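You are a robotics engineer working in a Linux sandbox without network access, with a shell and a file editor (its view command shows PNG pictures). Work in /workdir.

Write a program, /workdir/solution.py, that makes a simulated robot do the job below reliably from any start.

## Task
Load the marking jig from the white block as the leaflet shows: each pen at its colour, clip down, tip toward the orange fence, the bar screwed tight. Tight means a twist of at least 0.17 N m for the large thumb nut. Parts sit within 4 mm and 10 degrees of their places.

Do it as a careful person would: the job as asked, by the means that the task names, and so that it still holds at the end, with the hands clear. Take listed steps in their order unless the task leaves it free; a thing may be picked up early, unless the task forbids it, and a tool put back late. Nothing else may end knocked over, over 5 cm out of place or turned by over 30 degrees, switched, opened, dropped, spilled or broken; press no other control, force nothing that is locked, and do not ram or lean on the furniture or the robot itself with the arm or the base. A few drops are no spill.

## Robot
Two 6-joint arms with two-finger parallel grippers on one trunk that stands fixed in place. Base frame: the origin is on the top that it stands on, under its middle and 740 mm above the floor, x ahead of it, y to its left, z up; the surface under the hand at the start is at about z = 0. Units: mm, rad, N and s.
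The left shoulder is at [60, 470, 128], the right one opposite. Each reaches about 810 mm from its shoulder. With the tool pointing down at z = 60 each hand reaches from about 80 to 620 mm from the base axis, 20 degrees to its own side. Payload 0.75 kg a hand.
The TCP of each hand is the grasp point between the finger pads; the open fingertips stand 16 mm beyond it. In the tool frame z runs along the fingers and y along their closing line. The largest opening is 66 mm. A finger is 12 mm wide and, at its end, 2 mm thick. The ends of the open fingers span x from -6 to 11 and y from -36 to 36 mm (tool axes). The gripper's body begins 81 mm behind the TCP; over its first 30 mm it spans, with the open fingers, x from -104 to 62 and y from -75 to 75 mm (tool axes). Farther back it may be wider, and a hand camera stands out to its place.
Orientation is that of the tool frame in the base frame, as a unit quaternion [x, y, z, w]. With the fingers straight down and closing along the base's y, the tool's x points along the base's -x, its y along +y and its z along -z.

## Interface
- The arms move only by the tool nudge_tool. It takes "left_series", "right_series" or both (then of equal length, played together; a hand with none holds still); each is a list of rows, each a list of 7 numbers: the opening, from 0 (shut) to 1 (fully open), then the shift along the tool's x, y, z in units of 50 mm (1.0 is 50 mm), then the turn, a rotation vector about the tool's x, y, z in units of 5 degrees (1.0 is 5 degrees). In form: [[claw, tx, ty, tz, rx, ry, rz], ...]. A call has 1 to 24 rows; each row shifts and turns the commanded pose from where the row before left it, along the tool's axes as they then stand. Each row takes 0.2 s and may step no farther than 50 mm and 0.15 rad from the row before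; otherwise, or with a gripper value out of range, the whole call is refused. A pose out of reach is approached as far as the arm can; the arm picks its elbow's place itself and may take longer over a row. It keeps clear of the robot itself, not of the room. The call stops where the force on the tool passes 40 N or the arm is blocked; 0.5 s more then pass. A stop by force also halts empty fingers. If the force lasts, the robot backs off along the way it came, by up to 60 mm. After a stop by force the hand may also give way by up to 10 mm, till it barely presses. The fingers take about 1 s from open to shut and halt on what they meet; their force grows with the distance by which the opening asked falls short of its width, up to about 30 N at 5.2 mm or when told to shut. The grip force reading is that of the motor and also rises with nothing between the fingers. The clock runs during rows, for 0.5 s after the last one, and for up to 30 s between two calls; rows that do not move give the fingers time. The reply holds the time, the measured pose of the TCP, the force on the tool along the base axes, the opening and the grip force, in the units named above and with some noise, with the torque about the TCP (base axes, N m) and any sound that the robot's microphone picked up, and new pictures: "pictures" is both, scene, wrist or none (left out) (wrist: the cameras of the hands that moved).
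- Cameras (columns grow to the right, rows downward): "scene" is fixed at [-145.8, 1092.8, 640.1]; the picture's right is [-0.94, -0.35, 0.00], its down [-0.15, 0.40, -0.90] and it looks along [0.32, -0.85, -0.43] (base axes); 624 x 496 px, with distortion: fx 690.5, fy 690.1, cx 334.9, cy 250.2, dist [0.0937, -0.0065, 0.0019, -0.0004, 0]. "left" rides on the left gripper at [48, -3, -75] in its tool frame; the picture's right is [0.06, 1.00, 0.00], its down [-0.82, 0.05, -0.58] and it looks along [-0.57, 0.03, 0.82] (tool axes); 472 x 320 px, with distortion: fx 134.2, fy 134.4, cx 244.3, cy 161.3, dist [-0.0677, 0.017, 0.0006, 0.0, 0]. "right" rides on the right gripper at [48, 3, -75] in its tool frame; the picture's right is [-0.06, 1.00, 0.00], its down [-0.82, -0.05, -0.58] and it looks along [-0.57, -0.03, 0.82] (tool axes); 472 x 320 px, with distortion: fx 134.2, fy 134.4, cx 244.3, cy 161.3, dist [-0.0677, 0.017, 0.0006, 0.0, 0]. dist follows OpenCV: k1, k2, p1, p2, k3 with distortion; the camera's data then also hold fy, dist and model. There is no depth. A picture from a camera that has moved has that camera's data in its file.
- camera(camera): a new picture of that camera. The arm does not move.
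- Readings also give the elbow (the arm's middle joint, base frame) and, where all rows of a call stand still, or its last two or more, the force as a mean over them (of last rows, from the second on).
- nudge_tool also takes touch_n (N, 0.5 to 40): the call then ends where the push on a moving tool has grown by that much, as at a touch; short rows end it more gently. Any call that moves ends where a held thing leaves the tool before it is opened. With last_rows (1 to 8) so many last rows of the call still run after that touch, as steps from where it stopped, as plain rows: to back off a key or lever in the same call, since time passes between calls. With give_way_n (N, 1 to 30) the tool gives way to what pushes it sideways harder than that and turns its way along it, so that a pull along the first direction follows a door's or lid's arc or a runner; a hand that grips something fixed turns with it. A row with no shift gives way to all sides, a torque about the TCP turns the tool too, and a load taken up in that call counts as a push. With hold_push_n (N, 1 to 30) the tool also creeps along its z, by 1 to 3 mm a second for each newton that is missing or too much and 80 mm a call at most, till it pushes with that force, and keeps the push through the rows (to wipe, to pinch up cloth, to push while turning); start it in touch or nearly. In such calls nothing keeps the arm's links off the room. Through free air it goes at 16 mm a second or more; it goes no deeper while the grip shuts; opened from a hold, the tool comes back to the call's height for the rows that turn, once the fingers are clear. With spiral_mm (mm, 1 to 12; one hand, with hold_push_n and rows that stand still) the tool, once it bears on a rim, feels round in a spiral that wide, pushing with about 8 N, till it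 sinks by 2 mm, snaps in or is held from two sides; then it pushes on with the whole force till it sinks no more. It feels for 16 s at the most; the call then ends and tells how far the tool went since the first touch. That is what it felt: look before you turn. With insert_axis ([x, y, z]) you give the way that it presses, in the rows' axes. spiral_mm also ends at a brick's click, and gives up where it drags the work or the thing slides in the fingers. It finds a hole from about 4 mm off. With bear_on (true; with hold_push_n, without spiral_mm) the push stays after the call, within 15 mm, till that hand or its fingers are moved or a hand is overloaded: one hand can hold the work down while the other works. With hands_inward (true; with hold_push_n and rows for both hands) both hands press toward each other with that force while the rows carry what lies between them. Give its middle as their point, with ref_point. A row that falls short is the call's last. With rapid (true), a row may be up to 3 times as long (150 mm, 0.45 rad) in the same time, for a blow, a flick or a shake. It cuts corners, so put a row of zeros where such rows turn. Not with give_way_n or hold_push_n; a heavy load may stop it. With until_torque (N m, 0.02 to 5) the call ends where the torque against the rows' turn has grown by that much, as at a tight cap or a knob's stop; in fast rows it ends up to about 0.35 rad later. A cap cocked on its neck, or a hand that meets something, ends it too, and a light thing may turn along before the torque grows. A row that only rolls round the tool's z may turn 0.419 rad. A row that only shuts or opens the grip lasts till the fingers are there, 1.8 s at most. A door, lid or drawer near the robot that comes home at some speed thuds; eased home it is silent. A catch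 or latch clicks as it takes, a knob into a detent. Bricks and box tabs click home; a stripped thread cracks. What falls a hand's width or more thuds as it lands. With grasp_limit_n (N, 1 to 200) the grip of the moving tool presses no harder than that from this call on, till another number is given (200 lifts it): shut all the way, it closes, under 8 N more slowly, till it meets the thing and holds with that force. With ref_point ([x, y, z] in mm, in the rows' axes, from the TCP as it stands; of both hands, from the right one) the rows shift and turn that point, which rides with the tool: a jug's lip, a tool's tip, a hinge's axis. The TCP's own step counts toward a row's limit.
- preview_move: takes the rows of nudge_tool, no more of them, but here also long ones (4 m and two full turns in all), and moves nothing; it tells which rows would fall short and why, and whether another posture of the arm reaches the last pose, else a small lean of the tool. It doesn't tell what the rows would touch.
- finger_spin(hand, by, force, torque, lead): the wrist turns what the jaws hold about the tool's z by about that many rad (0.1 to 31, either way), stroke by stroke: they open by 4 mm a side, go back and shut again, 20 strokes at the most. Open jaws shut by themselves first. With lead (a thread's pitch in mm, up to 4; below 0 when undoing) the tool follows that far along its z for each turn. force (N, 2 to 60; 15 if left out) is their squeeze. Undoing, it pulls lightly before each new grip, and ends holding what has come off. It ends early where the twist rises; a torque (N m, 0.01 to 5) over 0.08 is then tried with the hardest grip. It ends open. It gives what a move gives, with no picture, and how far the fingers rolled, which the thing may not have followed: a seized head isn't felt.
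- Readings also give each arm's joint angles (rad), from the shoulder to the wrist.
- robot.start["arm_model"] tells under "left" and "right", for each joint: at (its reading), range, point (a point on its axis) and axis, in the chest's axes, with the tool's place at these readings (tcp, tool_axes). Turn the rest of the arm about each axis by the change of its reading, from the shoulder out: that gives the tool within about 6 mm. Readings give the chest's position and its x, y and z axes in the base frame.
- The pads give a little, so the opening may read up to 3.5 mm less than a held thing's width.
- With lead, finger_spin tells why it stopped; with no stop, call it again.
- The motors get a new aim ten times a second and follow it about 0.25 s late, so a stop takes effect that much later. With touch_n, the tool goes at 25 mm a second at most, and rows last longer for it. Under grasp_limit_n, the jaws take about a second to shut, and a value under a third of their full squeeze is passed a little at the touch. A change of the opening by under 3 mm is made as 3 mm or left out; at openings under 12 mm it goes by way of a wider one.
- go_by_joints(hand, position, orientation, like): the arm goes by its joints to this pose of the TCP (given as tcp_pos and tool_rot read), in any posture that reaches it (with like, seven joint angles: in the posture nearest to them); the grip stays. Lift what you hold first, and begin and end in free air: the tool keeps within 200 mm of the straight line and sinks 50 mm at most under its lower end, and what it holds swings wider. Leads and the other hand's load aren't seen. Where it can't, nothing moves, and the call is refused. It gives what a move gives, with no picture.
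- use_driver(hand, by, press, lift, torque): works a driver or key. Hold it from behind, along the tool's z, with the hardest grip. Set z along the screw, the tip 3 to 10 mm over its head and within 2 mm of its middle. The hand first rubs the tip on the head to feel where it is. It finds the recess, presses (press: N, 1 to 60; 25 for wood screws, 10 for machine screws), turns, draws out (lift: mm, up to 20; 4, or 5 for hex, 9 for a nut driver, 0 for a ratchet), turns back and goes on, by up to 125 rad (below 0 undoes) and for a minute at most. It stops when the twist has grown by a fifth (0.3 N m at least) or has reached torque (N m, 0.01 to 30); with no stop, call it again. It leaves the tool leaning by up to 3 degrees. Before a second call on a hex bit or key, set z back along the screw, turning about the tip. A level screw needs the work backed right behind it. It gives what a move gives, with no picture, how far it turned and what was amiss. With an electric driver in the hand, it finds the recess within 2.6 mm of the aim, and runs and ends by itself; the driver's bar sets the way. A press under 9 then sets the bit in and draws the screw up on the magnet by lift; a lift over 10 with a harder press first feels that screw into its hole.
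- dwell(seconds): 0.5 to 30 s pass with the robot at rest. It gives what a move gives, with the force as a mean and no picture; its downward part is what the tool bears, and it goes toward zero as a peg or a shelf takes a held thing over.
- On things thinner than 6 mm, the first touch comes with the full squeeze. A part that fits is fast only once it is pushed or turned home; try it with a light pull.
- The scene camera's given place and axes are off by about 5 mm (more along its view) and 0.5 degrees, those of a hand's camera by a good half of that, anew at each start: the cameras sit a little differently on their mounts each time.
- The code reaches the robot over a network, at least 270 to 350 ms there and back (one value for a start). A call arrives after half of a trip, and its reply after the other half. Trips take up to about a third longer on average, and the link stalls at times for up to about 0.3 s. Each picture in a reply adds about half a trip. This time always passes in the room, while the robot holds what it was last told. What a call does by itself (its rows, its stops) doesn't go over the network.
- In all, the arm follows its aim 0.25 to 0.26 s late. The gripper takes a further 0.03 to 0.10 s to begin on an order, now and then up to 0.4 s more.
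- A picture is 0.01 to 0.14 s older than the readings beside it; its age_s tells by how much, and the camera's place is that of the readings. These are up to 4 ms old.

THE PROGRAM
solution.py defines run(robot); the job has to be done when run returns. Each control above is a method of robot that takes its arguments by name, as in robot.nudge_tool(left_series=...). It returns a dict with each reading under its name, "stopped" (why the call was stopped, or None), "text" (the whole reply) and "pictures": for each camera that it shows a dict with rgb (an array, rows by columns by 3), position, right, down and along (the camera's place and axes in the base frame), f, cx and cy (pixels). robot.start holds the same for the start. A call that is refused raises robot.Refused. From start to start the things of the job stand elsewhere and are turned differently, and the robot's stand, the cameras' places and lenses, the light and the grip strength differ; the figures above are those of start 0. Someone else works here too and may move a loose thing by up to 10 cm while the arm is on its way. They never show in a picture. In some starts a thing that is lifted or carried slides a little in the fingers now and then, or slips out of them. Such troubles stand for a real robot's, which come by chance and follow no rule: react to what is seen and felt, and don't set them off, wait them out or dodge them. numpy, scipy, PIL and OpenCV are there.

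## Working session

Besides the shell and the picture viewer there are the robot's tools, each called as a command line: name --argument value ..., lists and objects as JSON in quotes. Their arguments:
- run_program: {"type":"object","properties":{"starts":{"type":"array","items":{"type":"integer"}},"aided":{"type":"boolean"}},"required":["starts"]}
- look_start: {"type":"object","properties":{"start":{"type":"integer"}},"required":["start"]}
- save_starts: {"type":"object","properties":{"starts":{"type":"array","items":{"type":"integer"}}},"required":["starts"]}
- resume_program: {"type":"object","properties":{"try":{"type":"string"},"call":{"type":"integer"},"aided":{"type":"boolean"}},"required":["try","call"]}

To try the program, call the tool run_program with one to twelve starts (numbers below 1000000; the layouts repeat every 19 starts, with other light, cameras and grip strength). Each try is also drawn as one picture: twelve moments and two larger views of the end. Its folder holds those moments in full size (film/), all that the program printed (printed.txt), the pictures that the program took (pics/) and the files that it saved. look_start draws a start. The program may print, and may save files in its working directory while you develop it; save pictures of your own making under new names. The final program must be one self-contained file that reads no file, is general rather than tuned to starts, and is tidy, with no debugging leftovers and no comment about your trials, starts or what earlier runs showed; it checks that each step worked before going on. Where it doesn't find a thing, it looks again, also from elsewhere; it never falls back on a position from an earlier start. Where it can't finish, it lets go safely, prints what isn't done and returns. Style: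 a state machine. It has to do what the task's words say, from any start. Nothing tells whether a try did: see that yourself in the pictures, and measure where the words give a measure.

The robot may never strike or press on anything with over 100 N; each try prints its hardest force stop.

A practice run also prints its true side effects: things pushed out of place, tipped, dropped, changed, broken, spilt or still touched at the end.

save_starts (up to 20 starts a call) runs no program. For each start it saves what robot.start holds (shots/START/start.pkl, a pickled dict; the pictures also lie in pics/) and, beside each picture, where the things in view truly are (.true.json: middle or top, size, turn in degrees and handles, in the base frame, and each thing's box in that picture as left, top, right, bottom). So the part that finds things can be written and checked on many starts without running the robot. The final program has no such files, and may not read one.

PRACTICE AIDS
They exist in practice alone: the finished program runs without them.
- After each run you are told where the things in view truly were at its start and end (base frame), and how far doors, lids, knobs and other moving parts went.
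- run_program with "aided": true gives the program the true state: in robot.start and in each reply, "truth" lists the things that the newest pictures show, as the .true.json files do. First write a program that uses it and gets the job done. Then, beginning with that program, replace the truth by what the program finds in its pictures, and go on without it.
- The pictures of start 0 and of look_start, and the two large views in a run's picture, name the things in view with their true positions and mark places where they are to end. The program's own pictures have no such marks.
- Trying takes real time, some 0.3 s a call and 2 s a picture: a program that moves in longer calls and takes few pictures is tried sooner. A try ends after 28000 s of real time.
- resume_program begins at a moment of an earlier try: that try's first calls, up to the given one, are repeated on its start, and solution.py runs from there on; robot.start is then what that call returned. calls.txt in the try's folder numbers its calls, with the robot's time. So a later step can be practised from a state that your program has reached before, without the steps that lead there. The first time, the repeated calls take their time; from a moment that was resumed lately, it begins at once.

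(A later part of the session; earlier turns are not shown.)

run_program --starts '[59,63,67,69,72,65,62,76]' --aided true

```text
start 59: the program ran to its end; ended at 1216 s after 553 calls; force stops 0; side effects: none; picture: runs/021_start59/film.png
truly, at the start (base frame, mm): thick pen middle [301.0, 331.0, 76.0], turned 8.0 degrees; thick pen middle [259.0, 380.0, 76.0], turned -14.0 degrees; thick pen middle [385.0, 330.0, 76.0], turned 20.0 degrees; thick pen middle [385.0, 379.0, 76.0], turned 0.0 degrees; thick pen middle [259.0, 331.0, 76.0], turned -6.0 degrees; thick pen middle [301.0, 379.0, 76.0], turned 12.0 degrees; thick pen middle [427.0, 332.0, 76.0], turned -18.0 degrees; thick pen middle [343.0, 331.0, 76.0], turned 5.0 degrees; thick pen middle [427.0, 378.0, 76.0], turned 16.0 degrees; thick pen middle [343.0, 379.0, 76.0], turned -9.0 degrees; clamp bar middle [460.0, 100.0, 22.0], turned -90.0 degrees; large thumb nut middle [94.0, -58.0, 8.0], turned -146.0 degrees; large thumb nut middle [194.0, 86.0, 8.0], turned -110.0 degrees; pen grip middle [405.0, -345.0, 33.0], turned -70.0 degrees; pen grip middle [355.0, -345.0, 33.0], turned -90.0 degrees; pen grip middle [305.0, -345.0, 33.0], turned -60.0 degrees
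truly, at the end (base frame, mm): thick pen middle [313.0, 217.0, 27.0], turned 90.0 degrees; thick pen middle [313.0, 165.0, 27.0], turned 90.0 degrees; thick pen middle [314.0, 191.0, 27.0], turned -90.0 degrees; thick pen middle [314.0, 113.0, 27.0], turned -90.0 degrees; thick pen middle [312.0, 139.0, 27.0], turned 90.0 degrees; thick pen middle [313.0, 61.0, 27.0], turned 90.0 degrees; thick pen middle [312.0, 87.0, 27.0], turned -90.0 degrees; thick pen middle [312.0, 35.0, 27.0], turned 90.0 degrees; thick pen middle [311.0, -17.0, 27.0], turned -90.0 degrees; thick pen middle [313.0, 9.0, 27.0], turned -90.0 degrees; clamp bar middle [348.0, 99.0, 41.0], turned -90.0 degrees; large thumb nut middle [347.0, -47.0, 55.0], turned -163.0 degrees; large thumb nut middle [347.0, 247.0, 55.0], turned -127.0 degrees; ink refill middle [254.0, -286.0, 52.0], turned -90.0 degrees; ink refill middle [304.0, -286.0, 52.0], turned -90.0 degrees; ink refill middle [354.0, -286.0, 52.0], turned -90.0 degrees
The jig is loaded.

start 63: the program ran to its end; ended at 1612 s after 705 calls; force stops 0; side effects: none; picture: runs/021_start63/film.png
truly, at the start (base frame, mm): thick pen middle [301.0, 231.0, 76.0], turned 8.0 degrees; thick pen middle [259.0, 280.0, 76.0], turned -14.0 degrees; thick pen middle [385.0, 230.0, 76.0], turned 20.0 degrees; thick pen middle [385.0, 279.0, 76.0], turned 0.0 degrees; thick pen middle [259.0, 231.0, 76.0], turned -6.0 degrees; thick pen middle [301.0, 279.0, 76.0], turned 12.0 degrees; thick pen middle [427.0, 232.0, 76.0], turned -18.0 degrees; thick pen middle [343.0, 231.0, 76.0], turned 5.0 degrees; thick pen middle [427.0, 278.0, 76.0], turned 16.0 degrees; thick pen middle [343.0, 279.0, 76.0], turned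 -9.0 degrees; clamp bar middle [467.0, -4.0, 22.0], turned -89.0 degrees; large thumb nut middle [152.0, -278.0, 8.0], turned 91.0 degrees; large thumb nut middle [241.0, -184.0, 8.0], turned -145.0 degrees; pen grip middle [405.0, -445.0, 33.0], turned -70.0 degrees; ink refill middle [404.0, -386.0, 52.0], turned -90.0 degrees; pen grip middle [355.0, -445.0, 33.0], turned -90.0 degrees
truly, at the end (base frame, mm): thick pen middle [313.0, 117.0, 27.0], turned 90.0 degrees; thick pen middle [313.0, 65.0, 27.0], turned -90.0 degrees; thick pen middle [313.0, 91.0, 27.0], turned -90.0 degrees; thick pen middle [312.0, 13.0, 27.0], turned -90.0 degrees; thick pen middle [313.0, 39.0, 27.0], turned -90.0 degrees; thick pen middle [312.0, -39.0, 27.0], turned -90.0 degrees; thick pen middle [313.0, -13.0, 27.0], turned -90.0 degrees; thick pen middle [311.0, -65.0, 27.0], turned 90.0 degrees; thick pen middle [314.0, -117.0, 27.0], turned -90.0 degrees; thick pen middle [312.0, -91.0, 27.0], turned -90.0 degrees; clamp bar middle [347.0, 1.0, 41.0], turned -90.0 degrees; large thumb nut middle [347.0, -147.0, 55.0], turned 69.0 degrees; large thumb nut middle [347.0, 147.0, 55.0], turned 56.0 degrees; ink refill middle [254.0, -386.0, 52.0], turned -90.0 degrees; ink refill middle [304.0, -386.0, 52.0], turned -90.0 degrees; ink refill middle [354.0, -386.0, 52.0], turned -90.0 degrees
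turn_pen: the pen's clip does not come round
The jig is loaded.

start 67: the program ran to its end; ended at 1240 s after 572 calls; force stops 0; side effects: none; picture: runs/021_start67/film.png
truly, at the start (base frame, mm): thick pen middle [301.0, 281.0, 76.0], turned 8.0 degrees; thick pen middle [259.0, 330.0, 76.0], turned -14.0 degrees; thick pen middle [385.0, 280.0, 76.0], turned 20.0 degrees; thick pen middle [385.0, 329.0, 76.0], turned 0.0 degrees; thick pen middle [259.0, 281.0, 76.0], turned -6.0 degrees; thick pen middle [301.0, 329.0, 76.0], turned 12.0 degrees; thick pen middle [427.0, 282.0, 76.0], turned -18.0 degrees; thick pen middle [343.0, 281.0, 76.0], turned 5.0 degrees; thick pen middle [427.0, 328.0, 76.0], turned 16.0 degrees; thick pen middle [343.0, 329.0, 76.0], turned -9.0 degrees; clamp bar middle [495.0, -64.0, 6.0], turned 90.0 degrees; large thumb nut middle [107.0, 93.0, 8.0], turned -113.0 degrees; large thumb nut middle [420.0, 100.0, 8.0], turned -38.0 degrees; pen grip middle [405.0, -395.0, 33.0], turned -70.0 degrees; pen grip middle [355.0, -395.0, 33.0], turned -90.0 degrees; ink refill middle [404.0, -336.0, 52.0], turned -90.0 degrees
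truly, at the end (base frame, mm): thick pen middle [312.0, 167.0, 27.0], turned -90.0 degrees; thick pen middle [312.0, 115.0, 27.0], turned 90.0 degrees; thick pen middle [312.0, 141.0, 27.0], turned -90.0 degrees; thick pen middle [313.0, 63.0, 27.0], turned -90.0 degrees; thick pen middle [312.0, 89.0, 27.0], turned 90.0 degrees; thick pen middle [314.0, 11.0, 27.0], turned -90.0 degrees; thick pen middle [312.0, 37.0, 27.0], turned -90.0 degrees; thick pen middle [313.0, -15.0, 27.0], turned -90.0 degrees; thick pen middle [312.0, -67.0, 27.0], turned -90.0 degrees; thick pen middle [313.0, -41.0, 27.0], turned 90.0 degrees; clamp bar middle [346.0, 49.0, 41.0], turned 90.0 degrees; large thumb nut middle [347.0, -97.0, 55.0], turned -132.0 degrees; large thumb nut middle [347.0, 197.0, 55.0], turned -58.0 degrees; ink refill middle [254.0, -336.0, 52.0], turned -90.0 degrees; ink refill middle [304.0, -336.0, 52.0], turned -90.0 degrees; ink refill middle [354.0, -336.0, 52.0], turned -90.0 degrees
The jig is loaded.

start 69: the program ran to its end; ended at 1421 s after 623 calls; force stops 0; side effects: none; picture: runs/021_start69/film.png
truly, at the start (base frame, mm): thick pen middle [251.0, 231.0, 76.0], turned 8.0 degrees; thick pen middle [209.0, 280.0, 76.0], turned -14.0 degrees; thick pen middle [335.0, 230.0, 76.0], turned 20.0 degrees; thick pen middle [335.0, 279.0, 76.0], turned 0.0 degrees; thick pen middle [209.0, 231.0, 76.0], turned -6.0 degrees; thick pen middle [251.0, 279.0, 76.0], turned 12.0 degrees; thick pen middle [377.0, 232.0, 76.0], turned -18.0 degrees; thick pen middle [293.0, 231.0, 76.0], turned 5.0 degrees; thick pen middle [377.0, 278.0, 76.0], turned 16.0 degrees; thick pen middle [293.0, 279.0, 76.0], turned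 -9.0 degrees; clamp bar middle [429.0, -112.0, 22.0], turned -91.0 degrees; large thumb nut middle [15.0, -86.0, 8.0], turned -17.0 degrees; large thumb nut middle [104.0, 39.0, 8.0], turned -96.0 degrees; pen grip middle [355.0, -445.0, 33.0], turned -70.0 degrees; ink refill middle [354.0, -386.0, 52.0], turned -90.0 degrees; pen grip middle [305.0, -445.0, 33.0], turned -90.0 degrees
truly, at the end (base frame, mm): thick pen middle [263.0, 117.0, 27.0], turned 90.0 degrees; thick pen middle [263.0, 65.0, 27.0], turned -90.0 degrees; thick pen middle [263.0, 91.0, 27.0], turned 90.0 degrees; thick pen middle [264.0, 13.0, 27.0], turned -90.0 degrees; thick pen middle [263.0, 39.0, 27.0], turned 90.0 degrees; thick pen middle [261.0, -39.0, 27.0], turned -90.0 degrees; thick pen middle [263.0, -13.0, 27.0], turned -90.0 degrees; thick pen middle [261.0, -65.0, 27.0], turned -90.0 degrees; thick pen middle [264.0, -117.0, 27.0], turned -90.0 degrees; thick pen middle [263.0, -91.0, 27.0], turned 90.0 degrees; clamp bar middle [297.0, 0.0, 41.0], turned -90.0 degrees; large thumb nut middle [297.0, -147.0, 55.0], turned -57.0 degrees; large thumb nut middle [297.0, 147.0, 55.0], turned -106.0 degrees; ink refill middle [254.0, -386.0, 52.0], turned -90.0 degrees; ink refill middle [304.0, -386.0, 52.0], turned -90.0 degrees; pen grip middle [205.0, -445.0, 33.0], turned -80.0 degrees
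The jig is loaded.

start 72: the program ran to its end; ended at 1317 s after 616 calls; force stops 0; side effects: none; picture: runs/021_start72/film.png
truly, at the start (base frame, mm): thick pen middle [301.0, 231.0, 76.0], turned 8.0 degrees; thick pen middle [259.0, 280.0, 76.0], turned -14.0 degrees; thick pen middle [385.0, 230.0, 76.0], turned 20.0 degrees; thick pen middle [385.0, 279.0, 76.0], turned 0.0 degrees; thick pen middle [259.0, 231.0, 76.0], turned -6.0 degrees; thick pen middle [301.0, 279.0, 76.0], turned 12.0 degrees; thick pen middle [427.0, 232.0, 76.0], turned -18.0 degrees; thick pen middle [343.0, 231.0, 76.0], turned 5.0 degrees; thick pen middle [427.0, 278.0, 76.0], turned 16.0 degrees; thick pen middle [343.0, 279.0, 76.0], turned -9.0 degrees; clamp bar middle [448.0, 48.0, 22.0], turned -96.0 degrees; large thumb nut middle [191.0, -94.0, 8.0], turned 44.0 degrees; large thumb nut middle [116.0, -291.0, 8.0], turned -1.0 degrees; pen grip middle [405.0, -445.0, 33.0], turned -70.0 degrees; ink refill middle [404.0, -386.0, 52.0], turned -90.0 degrees; pen grip middle [355.0, -445.0, 33.0], turned -90.0 degrees
truly, at the end (base frame, mm): thick pen middle [311.0, 117.0, 27.0], turned 90.0 degrees; thick pen middle [312.0, 65.0, 27.0], turned -90.0 degrees; thick pen middle [313.0, 91.0, 27.0], turned -90.0 degrees; thick pen middle [312.0, 13.0, 27.0], turned 90.0 degrees; thick pen middle [313.0, 39.0, 27.0], turned 90.0 degrees; thick pen middle [313.0, -39.0, 27.0], turned 90.0 degrees; thick pen middle [311.0, -13.0, 27.0], turned 90.0 degrees; thick pen middle [310.0, -65.0, 27.0], turned -90.0 degrees; thick pen middle [312.0, -117.0, 27.0], turned 90.0 degrees; thick pen middle [313.0, -91.0, 27.0], turned -90.0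 degrees; clamp bar middle [347.0, 0.0, 41.0], turned -90.0 degrees; large thumb nut middle [347.0, 147.0, 55.0], turned 21.0 degrees; large thumb nut middle [347.0, -147.0, 55.0], turned -25.0 degrees; ink refill middle [254.0, -386.0, 52.0], turned -90.0 degrees; ink refill middle [304.0, -386.0, 52.0], turned -90.0 degrees; ink refill middle [354.0, -386.0, 52.0], turned -90.0 degrees
turn_pen: the left fingers shut to 14.7 mm instead of 10.5
The jig is loaded.

start 65: the program ran to its end; ended at 1315 s after 592 calls; force stops 0; side effects: none; picture: runs/021_start65/film.png
truly, at the start (base frame, mm): thick pen middle [251.0, 231.0, 76.0], turned 8.0 degrees; thick pen middle [209.0, 280.0, 76.0], turned -14.0 degrees; thick pen middle [335.0, 230.0, 76.0], turned 20.0 degrees; thick pen middle [335.0, 279.0, 76.0], turned 0.0 degrees; thick pen middle [209.0, 231.0, 76.0], turned -6.0 degrees; thick pen middle [251.0, 279.0, 76.0], turned 12.0 degrees; thick pen middle [377.0, 232.0, 76.0], turned -18.0 degrees; thick pen middle [293.0, 231.0, 76.0], turned 5.0 degrees; thick pen middle [377.0, 278.0, 76.0], turned 16.0 degrees; thick pen middle [293.0, 279.0, 76.0], turned -9.0 degrees; clamp bar middle [378.0, 17.0, 15.0], turned 95.0 degrees; large thumb nut middle [355.0, -283.0, 8.0], turned -174.0 degrees; large thumb nut middle [184.0, -273.0, 8.0], turned -99.0 degrees; pen grip middle [355.0, -445.0, 33.0], turned -70.0 degrees; ink refill middle [354.0, -386.0, 52.0], turned -90.0 degrees; pen grip middle [305.0, -445.0, 33.0], turned -90.0 degrees
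truly, at the end (base frame, mm): thick pen middle [264.0, 117.0, 27.0], turned 90.0 degrees; thick pen middle [263.0, 65.0, 27.0], turned 90.0 degrees; thick pen middle [262.0, 91.0, 27.0], turned -90.0 degrees; thick pen middle [263.0, 13.0, 27.0], turned 90.0 degrees; thick pen middle [263.0, 39.0, 27.0], turned 90.0 degrees; thick pen middle [263.0, -39.0, 27.0], turned -90.0 degrees; thick pen middle [263.0, -13.0, 27.0], turned 90.0 degrees; thick pen middle [262.0, -65.0, 27.0], turned -90.0 degrees; thick pen middle [263.0, -117.0, 27.0], turned -90.0 degrees; thick pen middle [263.0, -91.0, 27.0], turned 90.0 degrees; clamp bar middle [297.0, 1.0, 41.0], turned 90.0 degrees; large thumb nut middle [297.0, -147.0, 55.0], turned 174.0 degrees; large thumb nut middle [297.0, 147.0, 55.0], turned 179.0 degrees; ink refill middle [204.0, -386.0, 52.0], turned -90.0 degrees; ink refill middle [254.0, -386.0, 52.0], turned -90.0 degrees; ink refill middle [304.0, -386.0, 52.0], turned -90.0 degrees
The jig is loaded.

start 62: the program ran to its end; ended at 1223 s after 554 calls; force stops 0; side effects: none; picture: runs/021_start62/film.png
truly, at the start (base frame, mm): thick pen middle [251.0, 281.0, 76.0], turned 8.0 degrees; thick pen middle [209.0, 330.0, 76.0], turned -14.0 degrees; thick pen middle [335.0, 280.0, 76.0], turned 20.0 degrees; thick pen middle [335.0, 329.0, 76.0], turned 0.0 degrees; thick pen middle [209.0, 281.0, 76.0], turned -6.0 degrees; thick pen middle [251.0, 329.0, 76.0], turned 12.0 degrees; thick pen middle [377.0, 282.0, 76.0], turned -18.0 degrees; thick pen middle [293.0, 281.0, 76.0], turned 5.0 degrees; thick pen middle [377.0, 328.0, 76.0], turned 16.0 degrees; thick pen middle [293.0, 329.0, 76.0], turned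 -9.0 degrees; clamp bar middle [375.0, 67.0, 20.0], turned -81.0 degrees; large thumb nut middle [402.0, -142.0, 8.0], turned -86.0 degrees; large thumb nut middle [107.0, 81.0, 8.0], turned -75.0 degrees; pen grip middle [355.0, -395.0, 33.0], turned -70.0 degrees; ink refill middle [354.0, -336.0, 52.0], turned -90.0 degrees; pen grip middle [305.0, -395.0, 33.0], turned -90.0 degrees
truly, at the end (base frame, mm): thick pen middle [263.0, 167.0, 27.0], turned 90.0 degrees; thick pen middle [263.0, 115.0, 27.0], turned -90.0 degrees; thick pen middle [263.0, 141.0, 27.0], turned -90.0 degrees; thick pen middle [262.0, 63.0, 27.0], turned 90.0 degrees; thick pen middle [263.0, 89.0, 27.0], turned 90.0 degrees; thick pen middle [262.0, 11.0, 27.0], turned 90.0 degrees; thick pen middle [262.0, 37.0, 27.0], turned -90.0 degrees; thick pen middle [262.0, -15.0, 27.0], turned -90.0 degrees; thick pen middle [261.0, -67.0, 27.0], turned -90.0 degrees; thick pen middle [262.0, -41.0, 27.0], turned 90.0 degrees; clamp bar middle [297.0, 51.0, 41.0], turned -90.0 degrees; large thumb nut middle [297.0, -97.0, 55.0], turned -105.0 degrees; large thumb nut middle [297.0, 197.0, 55.0], turned -99.0 degrees; ink refill middle [254.0, -336.0, 52.0], turned -90.0 degrees; ink refill middle [304.0, -336.0, 52.0], turned -90.0 degrees; pen grip middle [205.0, -395.0, 33.0], turned -80.0 degrees
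The jig is loaded.

start 76: the program ran to its end; ended at 1239 s after 552 calls; force stops 0; side effects: none; picture: runs/021_start76/film.png
truly, at the start (base frame, mm): thick pen middle [251.0, 281.0, 76.0], turned 8.0 degrees; thick pen middle [209.0, 330.0, 76.0], turned -14.0 degrees; thick pen middle [335.0, 280.0, 76.0], turned 20.0 degrees; thick pen middle [335.0, 329.0, 76.0], turned 0.0 degrees; thick pen middle [209.0, 281.0, 76.0], turned -6.0 degrees; thick pen middle [251.0, 329.0, 76.0], turned 12.0 degrees; thick pen middle [377.0, 282.0, 76.0], turned -18.0 degrees; thick pen middle [293.0, 281.0, 76.0], turned 5.0 degrees; thick pen middle [377.0, 328.0, 76.0], turned 16.0 degrees; thick pen middle [293.0, 329.0, 76.0], turned -9.0 degrees; clamp bar middle [403.0, 45.0, 22.0], turned -90.0 degrees; large thumb nut middle [395.0, -204.0, 8.0], turned 79.0 degrees; large thumb nut middle [155.0, -211.0, 8.0], turned 26.0 degrees; pen grip middle [355.0, -395.0, 33.0], turned -70.0 degrees; ink refill middle [354.0, -336.0, 52.0], turned -90.0 degrees; pen grip middle [305.0, -395.0, 33.0], turned -90.0 degrees
truly, at the end (base frame, mm): thick pen middle [263.0, 167.0, 27.0], turned 90.0 degrees; thick pen middle [262.0, 115.0, 27.0], turned 90.0 degrees; thick pen middle [263.0, 141.0, 27.0], turned -90.0 degrees; thick pen middle [263.0, 63.0, 27.0], turned 90.0 degrees; thick pen middle [263.0, 89.0, 27.0], turned 90.0 degrees; thick pen middle [264.0, 11.0, 27.0], turned 90.0 degrees; thick pen middle [263.0, 37.0, 27.0], turned -90.0 degrees; thick pen middle [263.0, -15.0, 27.0], turned -90.0 degrees; thick pen middle [262.0, -67.0, 27.0], turned 90.0 degrees; thick pen middle [264.0, -41.0, 27.0], turned 90.0 degrees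; clamp bar middle [297.0, 49.0, 41.0], turned -90.0 degrees; large thumb nut middle [297.0, 197.0, 55.0], turned -96.0 degrees; large thumb nut middle [297.0, -97.0, 55.0], turned 3.0 degrees; ink refill middle [204.0, -336.0, 52.0], turned -90.0 degrees; ink refill middle [254.0, -336.0, 52.0], turned -90.0 degrees; ink refill middle [304.0, -336.0, 52.0], turned -90.0 degrees
The jig is loaded.
```

```bash
cd /workdir; cat src/d_sight.py src/dev.py
```

```text
# ----------------------------------------------------------------------------- seeing the loose things

class Plan:
    """A picture laid flat on a level plane, as balanced colours in cells that run along x and y."""

    def __init__(self, camera, z, xs, ys, cell):
        self.cell = cell
        self.points = np.stack(np.meshgrid(np.arange(*xs, cell), np.arange(*ys, cell), [z], indexing="ij"), -1)[:, :, 0]
        colours, self.visible = camera.read(camera.project(self.points))
        self.colours = np.maximum(colours / balanced(camera), 0.01).astype(np.float32)
        self.glare = np.clip((colours[..., 1] - 232) / 15, 0, 1)

    def mean(self, values, inner, outer):
        """Mean of the values in a ring about each cell."""
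        steps = np.arange(-int(outer / self.cell), int(outer / self.cell) + 1) * self.cell
        radii = np.hypot(steps[:, None], steps)
        ring = ((radii >= inner) & (radii <= outer)).astype(np.float32)
        return cv2.filter2D(values.astype(np.float32), -1, ring / ring.sum())

    def roundness(self, values, radius):
        """For each cell, the share of a circle about it across which the values rise outwards."""
        slopes = np.array(np.gradient(cv2.GaussianBlur(values, None, 0.4 / self.cell), self.cell))
        slopes /= np.hypot(np.linalg.norm(slopes, axis=0), 0.03)
        steps = np.arange(-int(radius / self.cell) - 3, int(radius / self.cell) + 4) * self.cell
        outward = np.array(np.meshgrid(steps, steps, indexing="ij")) / radius
        ring = np.abs(np.linalg.norm(outward, axis=0) - 1) * radius < 0.4
        return sum(cv2.filter2D(slope, -1, part * ring / ring.sum()) for slope, part in zip(slopes, outward))

    def stripe(self, values, length, width):
        """Score and pose (y along it) of the stripe of this size that stands out most from what lies around it."""
        size = int(np.hypot(*values.shape))
        middle, best = np.array(values.shape) / 2, (-np.inf, None)
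        signed = ((values - 0.3) * self.visible).astype(np.float32)
        for yaw in np.arange(-90, 90, 2) * DEG:
            axes = turn(Z * yaw)[:2, :2]
            warp = np.c_[axes, middle - axes @ (size / 2, size / 2)][::-1][:, [1, 0, 2]]
            turned = cv2.warpAffine(signed, warp, (size, size), flags=cv2.INTER_LINEAR | cv2.WARP_INVERSE_MAP)
            inside, around = (cv2.blur(turned, (int(length / self.cell + more) | 1, int(width / self.cell + more) | 1))
                              for more in (0, 8))
            score = 1.7 * inside - around
            cell = np.array(np.unravel_index(score.argmax(), score.shape))
            if score.max() > best[0]:
                offset = (middle + axes @ (cell - size / 2)) * self.cell
                best = score.max(), Pose(self.points[0, 0] + np.r_[offset, 0], turn(Z * yaw))
        return best

    def sketch(self, eye, prisms):
        """The colours that these prisms should give, painted from the lowest to the highest."""
        colours = np.ones_like(self.colours)
        for prism in sorted(prisms, key=lambda prism: prism.corners[:, 2].max()):
            flat = eye + (prism.corners - eye) * (eye - self.points[0, 0])[2] / np.maximum(eye[2] - prism.corners[:, 2:], 10)
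            cells = ((flat - self.points[0, 0])[:, 1::-1] / self.cell).round().astype(np.int32)
            cv2.fillConvexPoly(colours, cv2.convexHull(cells), np.divide(PAINT[prism.paint], PAINT["table"]).tolist())
        return colours


def colour_name(colour, dark):
    """Name of a balanced colour; one without a tint is black below this brightness."""
    r, g, b = colour / (colour.max() + 0.15)
    strengths = dict(red=r - max(g, b), green=g - max(r, b), blue=b - max(r, g))
    name = max(strengths, key=strengths.get)
    return name if strengths[name] > 0.15 else "black" if colour.mean() < dark else "grey"


def plain_colour(camera, solids, points, dark):
    """Name of the colour at those points that are in plain view; None if they are few."""
    colours, visible = camera.read(camera.project(points))
    sight = points - camera.pose.p
    clear = (visible > 0) & (solids.cast(camera.pose.p, unit(sight))[0] > np.linalg.norm(sight, axis=1) - 4)
    return colour_name(np.median(colours[clear], 0) / balanced(camera), dark) if clear.sum() >= 10 else None


def strip_colour(camera, solids, slot):
    points = np.array([(STRIP_X + dx, SLOT_Y[slot] + dy, PLATE_TOP) for dx in (-3, 0, 3) for dy in (-5, -2, 2, 5)])
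    return plain_colour(camera, solids, points, 0.6)


def barrel_colour(camera, solids, hole):
    front = unit((camera.pose.p - HOLES[hole]) * (1, 1, 0))
    points = np.array([HOLES[hole] + Z * z + 5.4 * front + side * np.cross(Z, front)
                       for z in range(56, 126, 3) for side in (-2, 0, 2)])
    return plain_colour(camera, solids, points, 0.42)


def hole_is_empty(camera, hole):
    """Whether a view from right above shows the dark inside of this hole."""
    points = np.array([HOLES[hole] + Z * BLOCK_TOP + radius * heading(angle) for radius in (1, 2.5, 4) for angle in range(12)])
    return np.percentile((camera.read(camera.project(points))[0] / balanced(camera)).mean(-1), 80) < 0.35


def pen_top(camera, hole):
    """How round a standing pen's top shows from right above, its middle, and for each degree about it
    how much a clip darkens the block there."""
    x, y, _ = HOLES[hole]
    plan = Plan(camera, PEN_SHOULDER_Z, (x - 18, x + 18), (y - 18, y + 18), 0.25)
    score = plan.roundness(plan.colours.mean(-1), PEN_RADIUS) * (np.linalg.norm(plan.points[..., :2] - (x, y), axis=-1) < 9)
    middle = plan.points[np.unravel_index(score.argmax(), score.shape)]
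    ring = np.array([[middle + radius * heading(angle * DEG) for angle in range(360)] for radius in np.arange(7.2, 9.1, 0.3)])
    profile = gaussian_filter1d(camera.read(camera.project(ring))[0].mean((0, 2)), 4, mode="wrap")
    return score.max(), middle, np.minimum(np.roll(profile, 22), np.roll(profile, -22)) / profile - 1


def rough_nuts(camera):
    """Places of the brass-coloured spots of a nut's size, the clearest first."""
    plan = Plan(camera, 12, (-60, 505), (-420, 420), 2.0)
    r, g, b = np.moveaxis(plan.colours, -1, 0)
    hue = (g - b) / np.maximum(r - b, 0.01)
    brass = (r - b > 0.3 * r) & (r > 0.25) & (hue > 0.58) & (hue < 1.2) & (plan.visible > 0)
    below = camera.pose.p + (plan.points - camera.pose.p) * camera.pose.p[2] / (camera.pose.p[2] - 12)
    on_tape = brass & (np.abs(below[..., 1] - np.mean(TAPE_Y)) < 12)
    if on_tape.any():
        brass &= ~on_tape | (hue < max(np.median(hue[on_tape]), 0.8) - 0.05)
    score, places = plan.mean(brass, 0, 12), []
    while score.max() > 0.55:
        place = plan.points[np.unravel_index(score.argmax(), score.shape)]
        distances = np.linalg.norm(plan.points - place, axis=-1)
        places.append(plan.points[brass & (distances < 17)].mean(0))
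        score[distances < 24] = 0
    return places


def nut_plan(camera, top):
    """The level plane about a nut's top, how yellow it is in each cell, and the cells near its middle."""
    plan = Plan(camera, top[2], (top[0] - 27, top[0] + 27), (top[1] - 27, top[1] + 27), 0.3)
    r, _, b = np.moveaxis(plan.colours, -1, 0)
    return plan, np.clip(((r - b) / r - 0.08) / 0.3, 0, 1), np.linalg.norm(plan.points - top, axis=-1) < 10


def nut_hole(camera, top):
    """Middle of the hole in a nut whose top is near this point and at its height; None if it does not show.

    The top may mirror the lamp, so glare counts as brass."""
    plan, yellow, near = nut_plan(camera, top)
    chroma = plan.colours[..., 0] - plan.colours[..., 2] * (1 - 0.55 * plan.glare)
    brass = (plan.mean(np.maximum(yellow, plan.glare), 5, 10) > 0.7) & (plan.mean(yellow, 0, 16) > 0.1)
    sure = near & brass & (plan.roundness(chroma, 3.1) > 0.55)
    depth = sure * (1 - plan.mean(chroma, 0, 3.1) / np.maximum(plan.mean(chroma, 4, 6), 0.05))
    return plan.points[depth > 0.9 * depth.max()].mean(0) if depth.max() > 0.15 else None


def nut_is_flipped(camera, hole):
    """Whether a slanted view shows the narrow collar about this hole, rather than the wide head."""
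    plan, yellow, _ = nut_plan(camera, hole)
    rim = np.linalg.norm(plan.points - hole - 10.9 * unit((hole - camera.pose.p) * (1, 1, 0)), axis=-1) < 0.8
    print("   rim", np.maximum(yellow, plan.glare)[rim].mean().round(2))
    return np.maximum(yellow, plan.glare)[rim].mean() < 0.6


def nut_on_stud(camera, stud):
    """Height of the middle of the nut on this stud, from where a slanted view shows its hole; None if there is none."""
    hole = nut_hole(camera, stud + Z * (NUT_HALF + (NUT_STARTED_Z + NUT_HOME_Z) / 2))
    if hole is None:
        return None
    sight = (hole - camera.pose.p) / np.linalg.norm((hole - camera.pose.p)[:2])
    top = hole + sight * ((stud - hole)[:2] @ sight[:2])
    return top[2] - NUT_HALF if np.linalg.norm((top - stud)[:2]) < 1.8 else None


def nut_from_above(camera, place, solids):
    """Pose of the nut near this place: upright if its hole shows, else on its side by the step of its outline."""
    floor = np.median(solids.heights(place + 5 * np.array([0 * X, X, -X, Y, -Y])))
    top = camera.pose.p + (place - camera.pose.p) * (floor + 15 - camera.pose.p[2]) / (place - camera.pose.p)[2]
    hole = nut_hole(camera, top)
    if hole is not None:
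        return Pose(hole - Z * NUT_HALF)
    plan, yellow, near = nut_plan(camera, top)
    offsets, best = plan.points[35:-34, 35:-34] - top, (0.15, None)
    for angle in np.arange(0, 360, 4) * DEG:
        along, across = offsets @ heading(angle), np.abs(offsets @ heading(angle + np.pi / 2))
        shape = ((np.abs(along) < 7.5) & (across < np.where(along > -3.5, 12.5, 8.3))).astype(np.float32)
        score = near * cv2.filter2D(yellow - 0.6, -1, shape / shape.sum())
        if score.max() > best[0]:
            middle = plan.points[np.unravel_index(score.argmax(), score.shape)] - Z * 2.5
            best = score.max(), Pose.from_axes(middle, Z, heading(angle))
    return best[1]


def rough_bar(camera, z):
    """Pose of the long dark stripe at about this height; None if there is none."""
    plan = Plan(camera, z, (130, 560), (-440, 330), 3.0)
    score, pose = plan.stripe(np.clip((0.52 - plan.colours.max(-1)) / 0.15, 0, 1), 320, 20)
    return pose if score > 0.55 else None


def at_rest(pose, solids, length, radius):
    """The pose of a rod (y along it) with the height and slope at which it lies on what is under it."""
    steps = np.linspace(-length / 2, length / 2, 80)
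    heights = np.max([solids.heights(pose.outer(steps[:, None] * Y + side * X)) for side in (-4, 0, 4)], 0)
    slope = min(np.linspace(-0.5, 0.5, 201), key=lambda slope: (heights - slope * steps).max() + abs(slope))
    across = np.cross(pose.R[:, 1], Z)
    middle = np.r_[pose.p[:2], (heights - slope * steps).max() + radius]
    return Pose.from_axes(middle, across, np.cross(across, np.cross(Z, across) + Z * slope))


def locate_bar(camera, pose, others, lengthways=4.0):
    """Corrects the pose of the bar where it lies; None if it is not there."""
    solids = Solids(others)
    for share, reach in ((1, 16), (0.4, 8)):
        pose = at_rest(pose, solids, 316, BAR_HALF)
        prior = own_spread(pose, (4 * share, lengthways * share, 0.5), (0.2, 0.2, 1.5 * share))
        pose, match = locate_thing(camera, BAR, pose, others, prior, reach)
    print("   bar", pose.p, match.count, round(match.good, 2))
    return at_rest(pose, solids, 316, BAR_HALF) if match.count > 30 and match.good > 0.55 else None


def bar_shift(camera, pose, span):
    """How far along itself the bar lies from this pose, by the hole and end next to the camera; None if they do not show."""
    way = np.sign(pose.inner(camera.pose.p)[1])
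    across, along = np.meshgrid(np.arange(-7.5, 7.6, 0.5), np.arange(-22, 19, 0.5))
    radii = np.hypot(across, along)
    body, hole, beyond = (radii > 5) & (along < 11), radii < 2.8, along > 14.5
    best = 0.8, None
    for shift in np.arange(-span, span + 0.1, 0.5):
        points = np.stack([across, way * (BAR_HOLE + along) + shift, np.full_like(along, BAR_HALF)], -1)
        colours, visible = camera.read(camera.project(pose.outer(points)))
        own = np.median(colours[body], 0)
        unlike = np.minimum(np.abs(colours - own).max(-1) / (0.4 * own.mean() + 1), 1)
        score = unlike[hole].mean() + unlike[beyond].mean() - 3 * unlike[body].mean()
        if visible.all() and score > best[0]:
            best = score, shift
    return best[1]


def own_spread(pose, shift, angle):
    """Covariance of a pose from deviations along and about its own axes."""
    axes = np.kron(np.eye(2), pose.R)
    return axes @ spread(shift, angle) @ axes.T


def facing(camera, pose):
    """The pen's pose rolled so that its x axis points away from the camera."""
    return Pose.from_axes(pose.p, pose.p - camera.pose.p, pose.R[:, 2])


def pen_edges(camera, pose, colour):
    """The outline of a pen, the ends of its barrel and the dots on its back."""
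    rows = []       # point, direction, and 1 or -1 where it gets brighter towards the tip or the button
    for (z0, r0), (z1, r1), count in (((-54, 5.9), (8, 5.9), 16), ((8, 5.7), (49, 5.7), 12),
                                      ((53, 4.9), (68, 1.8), 10), ((-68, 2.7), (-62, 2.7), 3)):
        rows += [(0, side * r, z, 0, side * (r1 - r0), z1 - z0, 0) for side in (1, -1)
                 for z, r in np.linspace((z0, r0), (z1, r1), count)]
    ends = 4 if colour == "grey" else 16
    for z, radius, width, count, sign in ((50.5, 5.7, 0.7, ends, 1), (-55.7, 5.9, 0.7, ends, -1),
                                          (70.3, 0.5, 1, 4, 0), (-70, 2.7, 0.5, 4, 0)):
        rows += [(-radius * np.cos(a), radius * np.sin(a), z, np.sin(a), np.cos(a), 0, sign) for a in np.linspace(-width, width, count)]
    rows += [(-5.9, 0, z - 2 * sign, 0, 1, 0, sign) for z in 11.1 + 10.3 * np.arange(4) for sign in (1, -1)]
    rows, pose = np.array(rows), facing(camera, pose)
    edges = Edges(camera, pose.outer(rows[:, :3]), rows[:, 3:6] @ pose.R.T)
    forward = ((camera.project(edges.points + pose.R[:, 2]) - edges.pixels) * edges.across).sum(1)
    edges.contrast = (np.sign(forward) * rows[:, 6])[:, None] * np.ones(3)
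    return edges.subset(camera.read(edges.pixels)[1] > 0)


def fit_pen(camera, start, colour, shift, angle, reach):
    """Corrects a pen's pose within these deviations: away from the camera, sideways and lengthways."""
    def view(step, _):
        return pen_edges(camera, start.nudged(step), colour), start.nudged(step).p

    match = Match(view, own_spread(facing(camera, start), shift, (*angle, 0.01)), reach)
    return start.nudged(match.step), match


def locate_pen(camera, pose, colour, across, along, pitch):
    """Corrects a pen's place and direction, searching first sideways and then lengthways."""
    depth, fits = 0.3 * along, []
    for side in (pose, fit_pen(camera, pose, colour, (0.1, across, 0.1), (across, 0.1), 12)[0]):
        for start in (side, fit_pen(camera, side, colour, (depth, 0.2, along), (0.2, pitch), 24)[0]):
            fits.append(fit_pen(camera, start, colour, (depth, across, along), (across, pitch), 0))
    return max(fits, key=lambda fit: fit[1].good - 0.02 * np.linalg.norm(fit[0].p - pose.p) / along)


def locate_held_pen(camera, pose, colour, outward):
    """Corrects the pose of a pen that may have slid in the fingers, most likely outward."""
    fits = [fit_pen(camera, pose.moved(outward * slide), colour, (2, 0.4, 2), (0.4, 1), reach)
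            for slide in (0, 3.5) for reach in (0, 12)]
    return max(fits, key=lambda fit: fit[1].good - 0.008 * np.linalg.norm(fit[0].p - pose.p))


def pen_in_slot(camera, slot, colour):
    """Pose of the pen at this slot (None if none shows), and whether it lies deep in it."""
    pose, match = locate_pen(camera, lying(slot), colour, 1.5, 3, 1)
    miss = pose.minus(lying(slot))
    print("   seat", slot, miss / [1, 1, 1, DEG, DEG, DEG], round(match.good, 2), colour, lying_colour(camera, pose))
    if match.good < 0.55:
        return None, False
    return pose, (np.abs(miss) < (3.4, 1.6, 2.8, 1, 2.2 * DEG, 1.4 * DEG)).all()


def rough_pens(camera, prisms, middle, span):
    """Poses (y along them) of the stripes of a pen's size that the known prisms do not explain, the clearest first."""
    plan = Plan(camera, 20, (middle[0] - span, min(middle[0] + span, 520)), (middle[1] - span, middle[1] + span), 1.5)
    sketch, near = plan.sketch(camera.pose.p, prisms), np.ones((5, 5))
    low, high = cv2.erode(sketch, near), cv2.dilate(sketch, near)
    odd = np.maximum(0.45 * low - plan.colours, plan.colours - 1.25 * high).max(-1) / 0.1
    tinted = (np.ptp(plan.colours, axis=-1) - np.ptp(sketch, axis=-1)) / plan.colours.max(-1)
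    tinted *= cv2.dilate(np.ptp(sketch, axis=-1), near) < 0.25
    shade = plan.colours.mean(-1)
    ribbed = np.ptp([cv2.erode(shade, near), cv2.dilate(shade, near)], axis=0) / cv2.dilate(shade, near)
    ribbed *= cv2.dilate((high - low).max(-1), near) < 0.05
    values, poses = np.clip(np.max([odd, (tinted - 0.2) / 0.2, (ribbed - 0.12) / 0.2], 0), 0, 1), []
    while len(poses) < 3:
        score, pose = plan.stripe(values, 120, 11)
        print("   stripe", round(score, 2), pose.p, round(np.arctan2(*pose.R[1::-1, 1]) / DEG))
        if score < 0.15:
            break
        poses.append(pose)
        values[(np.abs(pose.inner(plan.points)[..., :2]) < (12, 75)).all(-1)] = 0
    return poses


def find_pen(camera, stripe, colour, solids):
    """Pose of the pen that lies about along this stripe, whichever way it points; None if there is none."""
    fits = []
    for way in (Y, -Y):
        pose = at_rest(stripe, solids, 116, PEN_RADIUS) @ Pose.from_axes((0, 0, 0), -Z, way)
        for across, along, pitch in ((4, 12, 4), (1.5, 4, 2)):
            pose, match = locate_pen(camera, pose, colour, across, along, pitch)
        fits.append((match.good * (match.count > 60), pose))
    good, pose = max(fits, key=lambda fit: fit[0])
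    print("   pen", colour, [round(g, 2) for g, _ in fits], pose.p, pose.R[:, 2], lying_colour(camera, pose))
    return pose if good > 0.6 else None


def lying_colour(camera, pose):
    points = facing(camera, pose).outer([(-5.5, side, z) for z in range(-48, 5, 4) for side in (-3.5, -2, 2, 3.5)])
    colours, visible = camera.read(camera.project(points))
    return colour_name(np.median(colours[visible > 0], 0) / balanced(camera), 0.42) if visible.sum() >= 10 else None


def locate_easel(camera, others):
    """Pose of the leaflet's easel, by the outline of the bright sheet; None if that is not clear."""
    camera = copy.copy(camera)
    for prism in others + [box((300, 478), (-140, 140), (15, 16), "white"), box((300, 456), (205, 305), (47, 48), "white")]:
        camera.hide_prism(prism, 2)
    corners = np.array([(0, -210, 1), (0, 210, 1), (193, 210, 265), (193, -210, 265), (0, -210, 1)])
    points = np.vstack([np.linspace(a, b, 42)[1:-1] for a, b in zip(corners, corners[1:])])
    directions = np.repeat(np.diff(corners, axis=0), 40, 0)

    def fit(start):
        def view(step, _):
            pose = start.nudged(step)
            edges = Edges(camera, pose.outer(points), directions @ pose.R.T)
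            inward = camera.project(pose.outer(0.99 * points + 0.01 * points.mean(0))) - edges.pixels
            edges.contrast = np.sign((inward * edges.across).sum(1))[:, None] * np.array([1, 0.8, -0.3])
            return edges.subset(camera.read(edges.pixels)[1] > 0), pose.p

        match = Match(view, spread((14, 30, 1), (0.3, 0.5, 3)), 30)
        return start.nudged(match.step), match

    fits = [fit(Pose((505, y, 0))) for y in (-20, 20, 60, 100, 140)]
    pose, match = max(fits, key=lambda found: (found[1].good - 0.5) * found[1].count)
    return pose if match.good > 0.6 and match.count > 25 else None


import pickle, time
np.set_printoptions(precision=2, suppress=True, linewidth=200)
import builtins, os
say = builtins.print
def print(*a, **k):
    if os.path.exists("/workdir/build.sh") and os.getcwd().startswith("/workdir") and "runs" not in os.getcwd() and __name__ == "lib":
        return say(*a, **k)
    with open("log.txt", "a") as f: say(*a, file=f, **k)
COUNT = [0]
def overlay(camera, match=None, k=3):
    im = np.clip(camera.rgb * (0.75 + 0.25 * camera.mask[..., None]), 0, 255).astype(np.uint8)
    im = cv2.resize(im, None, fx=k, fy=k, interpolation=cv2.INTER_CUBIC)
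    if match is not None and hasattr(match, "edges"):
        for p, ok in zip(match.edges.pixels, match.fits):
            cv2.circle(im, tuple((((p + .5) * k - .5) * 16).round().astype(int)), 16, (0, 255, 0) if ok else (255, 0, 255), -1, cv2.LINE_AA, 4)
    return im[..., ::-1]
def slim(camera):
    c = copy.copy(camera); c.rgb = camera.rgb.astype(np.uint8); c.mask = camera.mask.astype(np.uint8)
    d = dict(c.__dict__); d["pose"] = (c.pose.p, c.pose.R); return d
OFFSET = np.zeros(3)
def truths(arm):
    return [dict(t, centre=np.array(t["centre"]) - OFFSET) for t in getattr(arm, "last_truth", None) or []]
def trace(arm, camera, located, match):
    COUNT[0] += 1
    tool = (located.pose @ arm.mount.inverse()).minus(camera.pose @ arm.mount.inverse())
    note = ""
    if arm.load and truths(arm):
        c = arm.pose().outer(arm.held.p)
        t = min(truths(arm), key=lambda t: np.linalg.norm(t["centre"] - c))
        note = f"HELD {t['name'][-3:]} {arm.pose().R.T @ (t['centre'] - c)} tilt {t['tilt']} yaw {t['yaw']}"
    print(f"look {COUNT[0]} {arm.side} t={arm.reply['t']:.0f} n={match.count} good={match.good:.2f} tool {tool[:3].round(1)} {(tool[3:]/DEG).round(1)}", note)
    c = copy.copy(located); c.mask = arm.last_mask
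    pickle.dump(dict(cam=slim(c), side=arm.side, q=arm.q, width=arm.width, mount=(arm.mount.p, arm.mount.R), truth=truths(arm), error=arm.error, tool_before=(arm.pose().p, arm.pose().R),
                     strip=arm.station.strip, things=[(t.kind, t.pose.p, t.pose.R, t.colour, t.seat) for t in arm.station.things if t.pose],
                     held=arm.load and (arm.load.kind, arm.held.p, arm.held.R, arm.load.colour)), open(f"look{COUNT[0]:03d}.pkl", "wb"))
def trace_settle(arm, pose, miss):
    m = pose.minus(arm.pose())
    print("      settle", miss[:3].round(1), "->", m[:3].round(1), (m[3:] / DEG).round(1))
def trace_move(arm, aim):
    r = arm.reply
    with open("moves.pkl", "ab") as f: pickle.dump(dict(side=arm.side, aim=aim, q=arm.q.copy(), dir=arm.direction.copy(), t=r["t"], F=r[arm.side + "_ft_force"], T=r[arm.side + "_torque"], stopped=r["stopped"], load=bool(arm.load), w=arm.width, text=r["text"][-200:]), f)
    if r["stopped"]: print("      STOP", r["t"], r["stopped"])
    if "heard" in r["text"] or "sound" in r["text"]: print("      SOUND", r["t"], r["text"][-160:])
def trace_state(job, state):
    if all(a.oriented for a in job.arms.values()) and not job.station.strip:
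        OFFSET[:2] = (-sum(a.error[:2] for a in job.arms.values()) / 100).round() * 50
    if state.__name__ not in ("decide", "choose_pen"):
        print("==", state.__name__, "t", max(a.reply["t"] for a in job.arms.values()), "calls", CALLS[0], "cpu", round(time.process_time()), job.plan[0] if isinstance(job.plan, tuple) else "")
CALLS = [0]
_call, _picture = Arm.call, Arm.picture
def call(self, control, **k):
    CALLS[0] += 1
    r = _call(self, control, **k)
    if control == "camera": self.last_truth = r.get("truth")
    return r
def picture(self):
    c = _picture(self); self.last_mask = c.mask; return c
Arm.call, Arm.picture = call, picture
_run = run
def run(robot):
    import traceback
    try: _run(robot)
    except Exception: print(traceback.format_exc()); say(traceback.format_exc()[-600:])
    lines = [l for l in open("log.txt") if not l.startswith((" ", "look", "=="))]
    say("".join(l[:150].rstrip() + "\n" for l in lines[:6] + lines[6:][-2:]))
```

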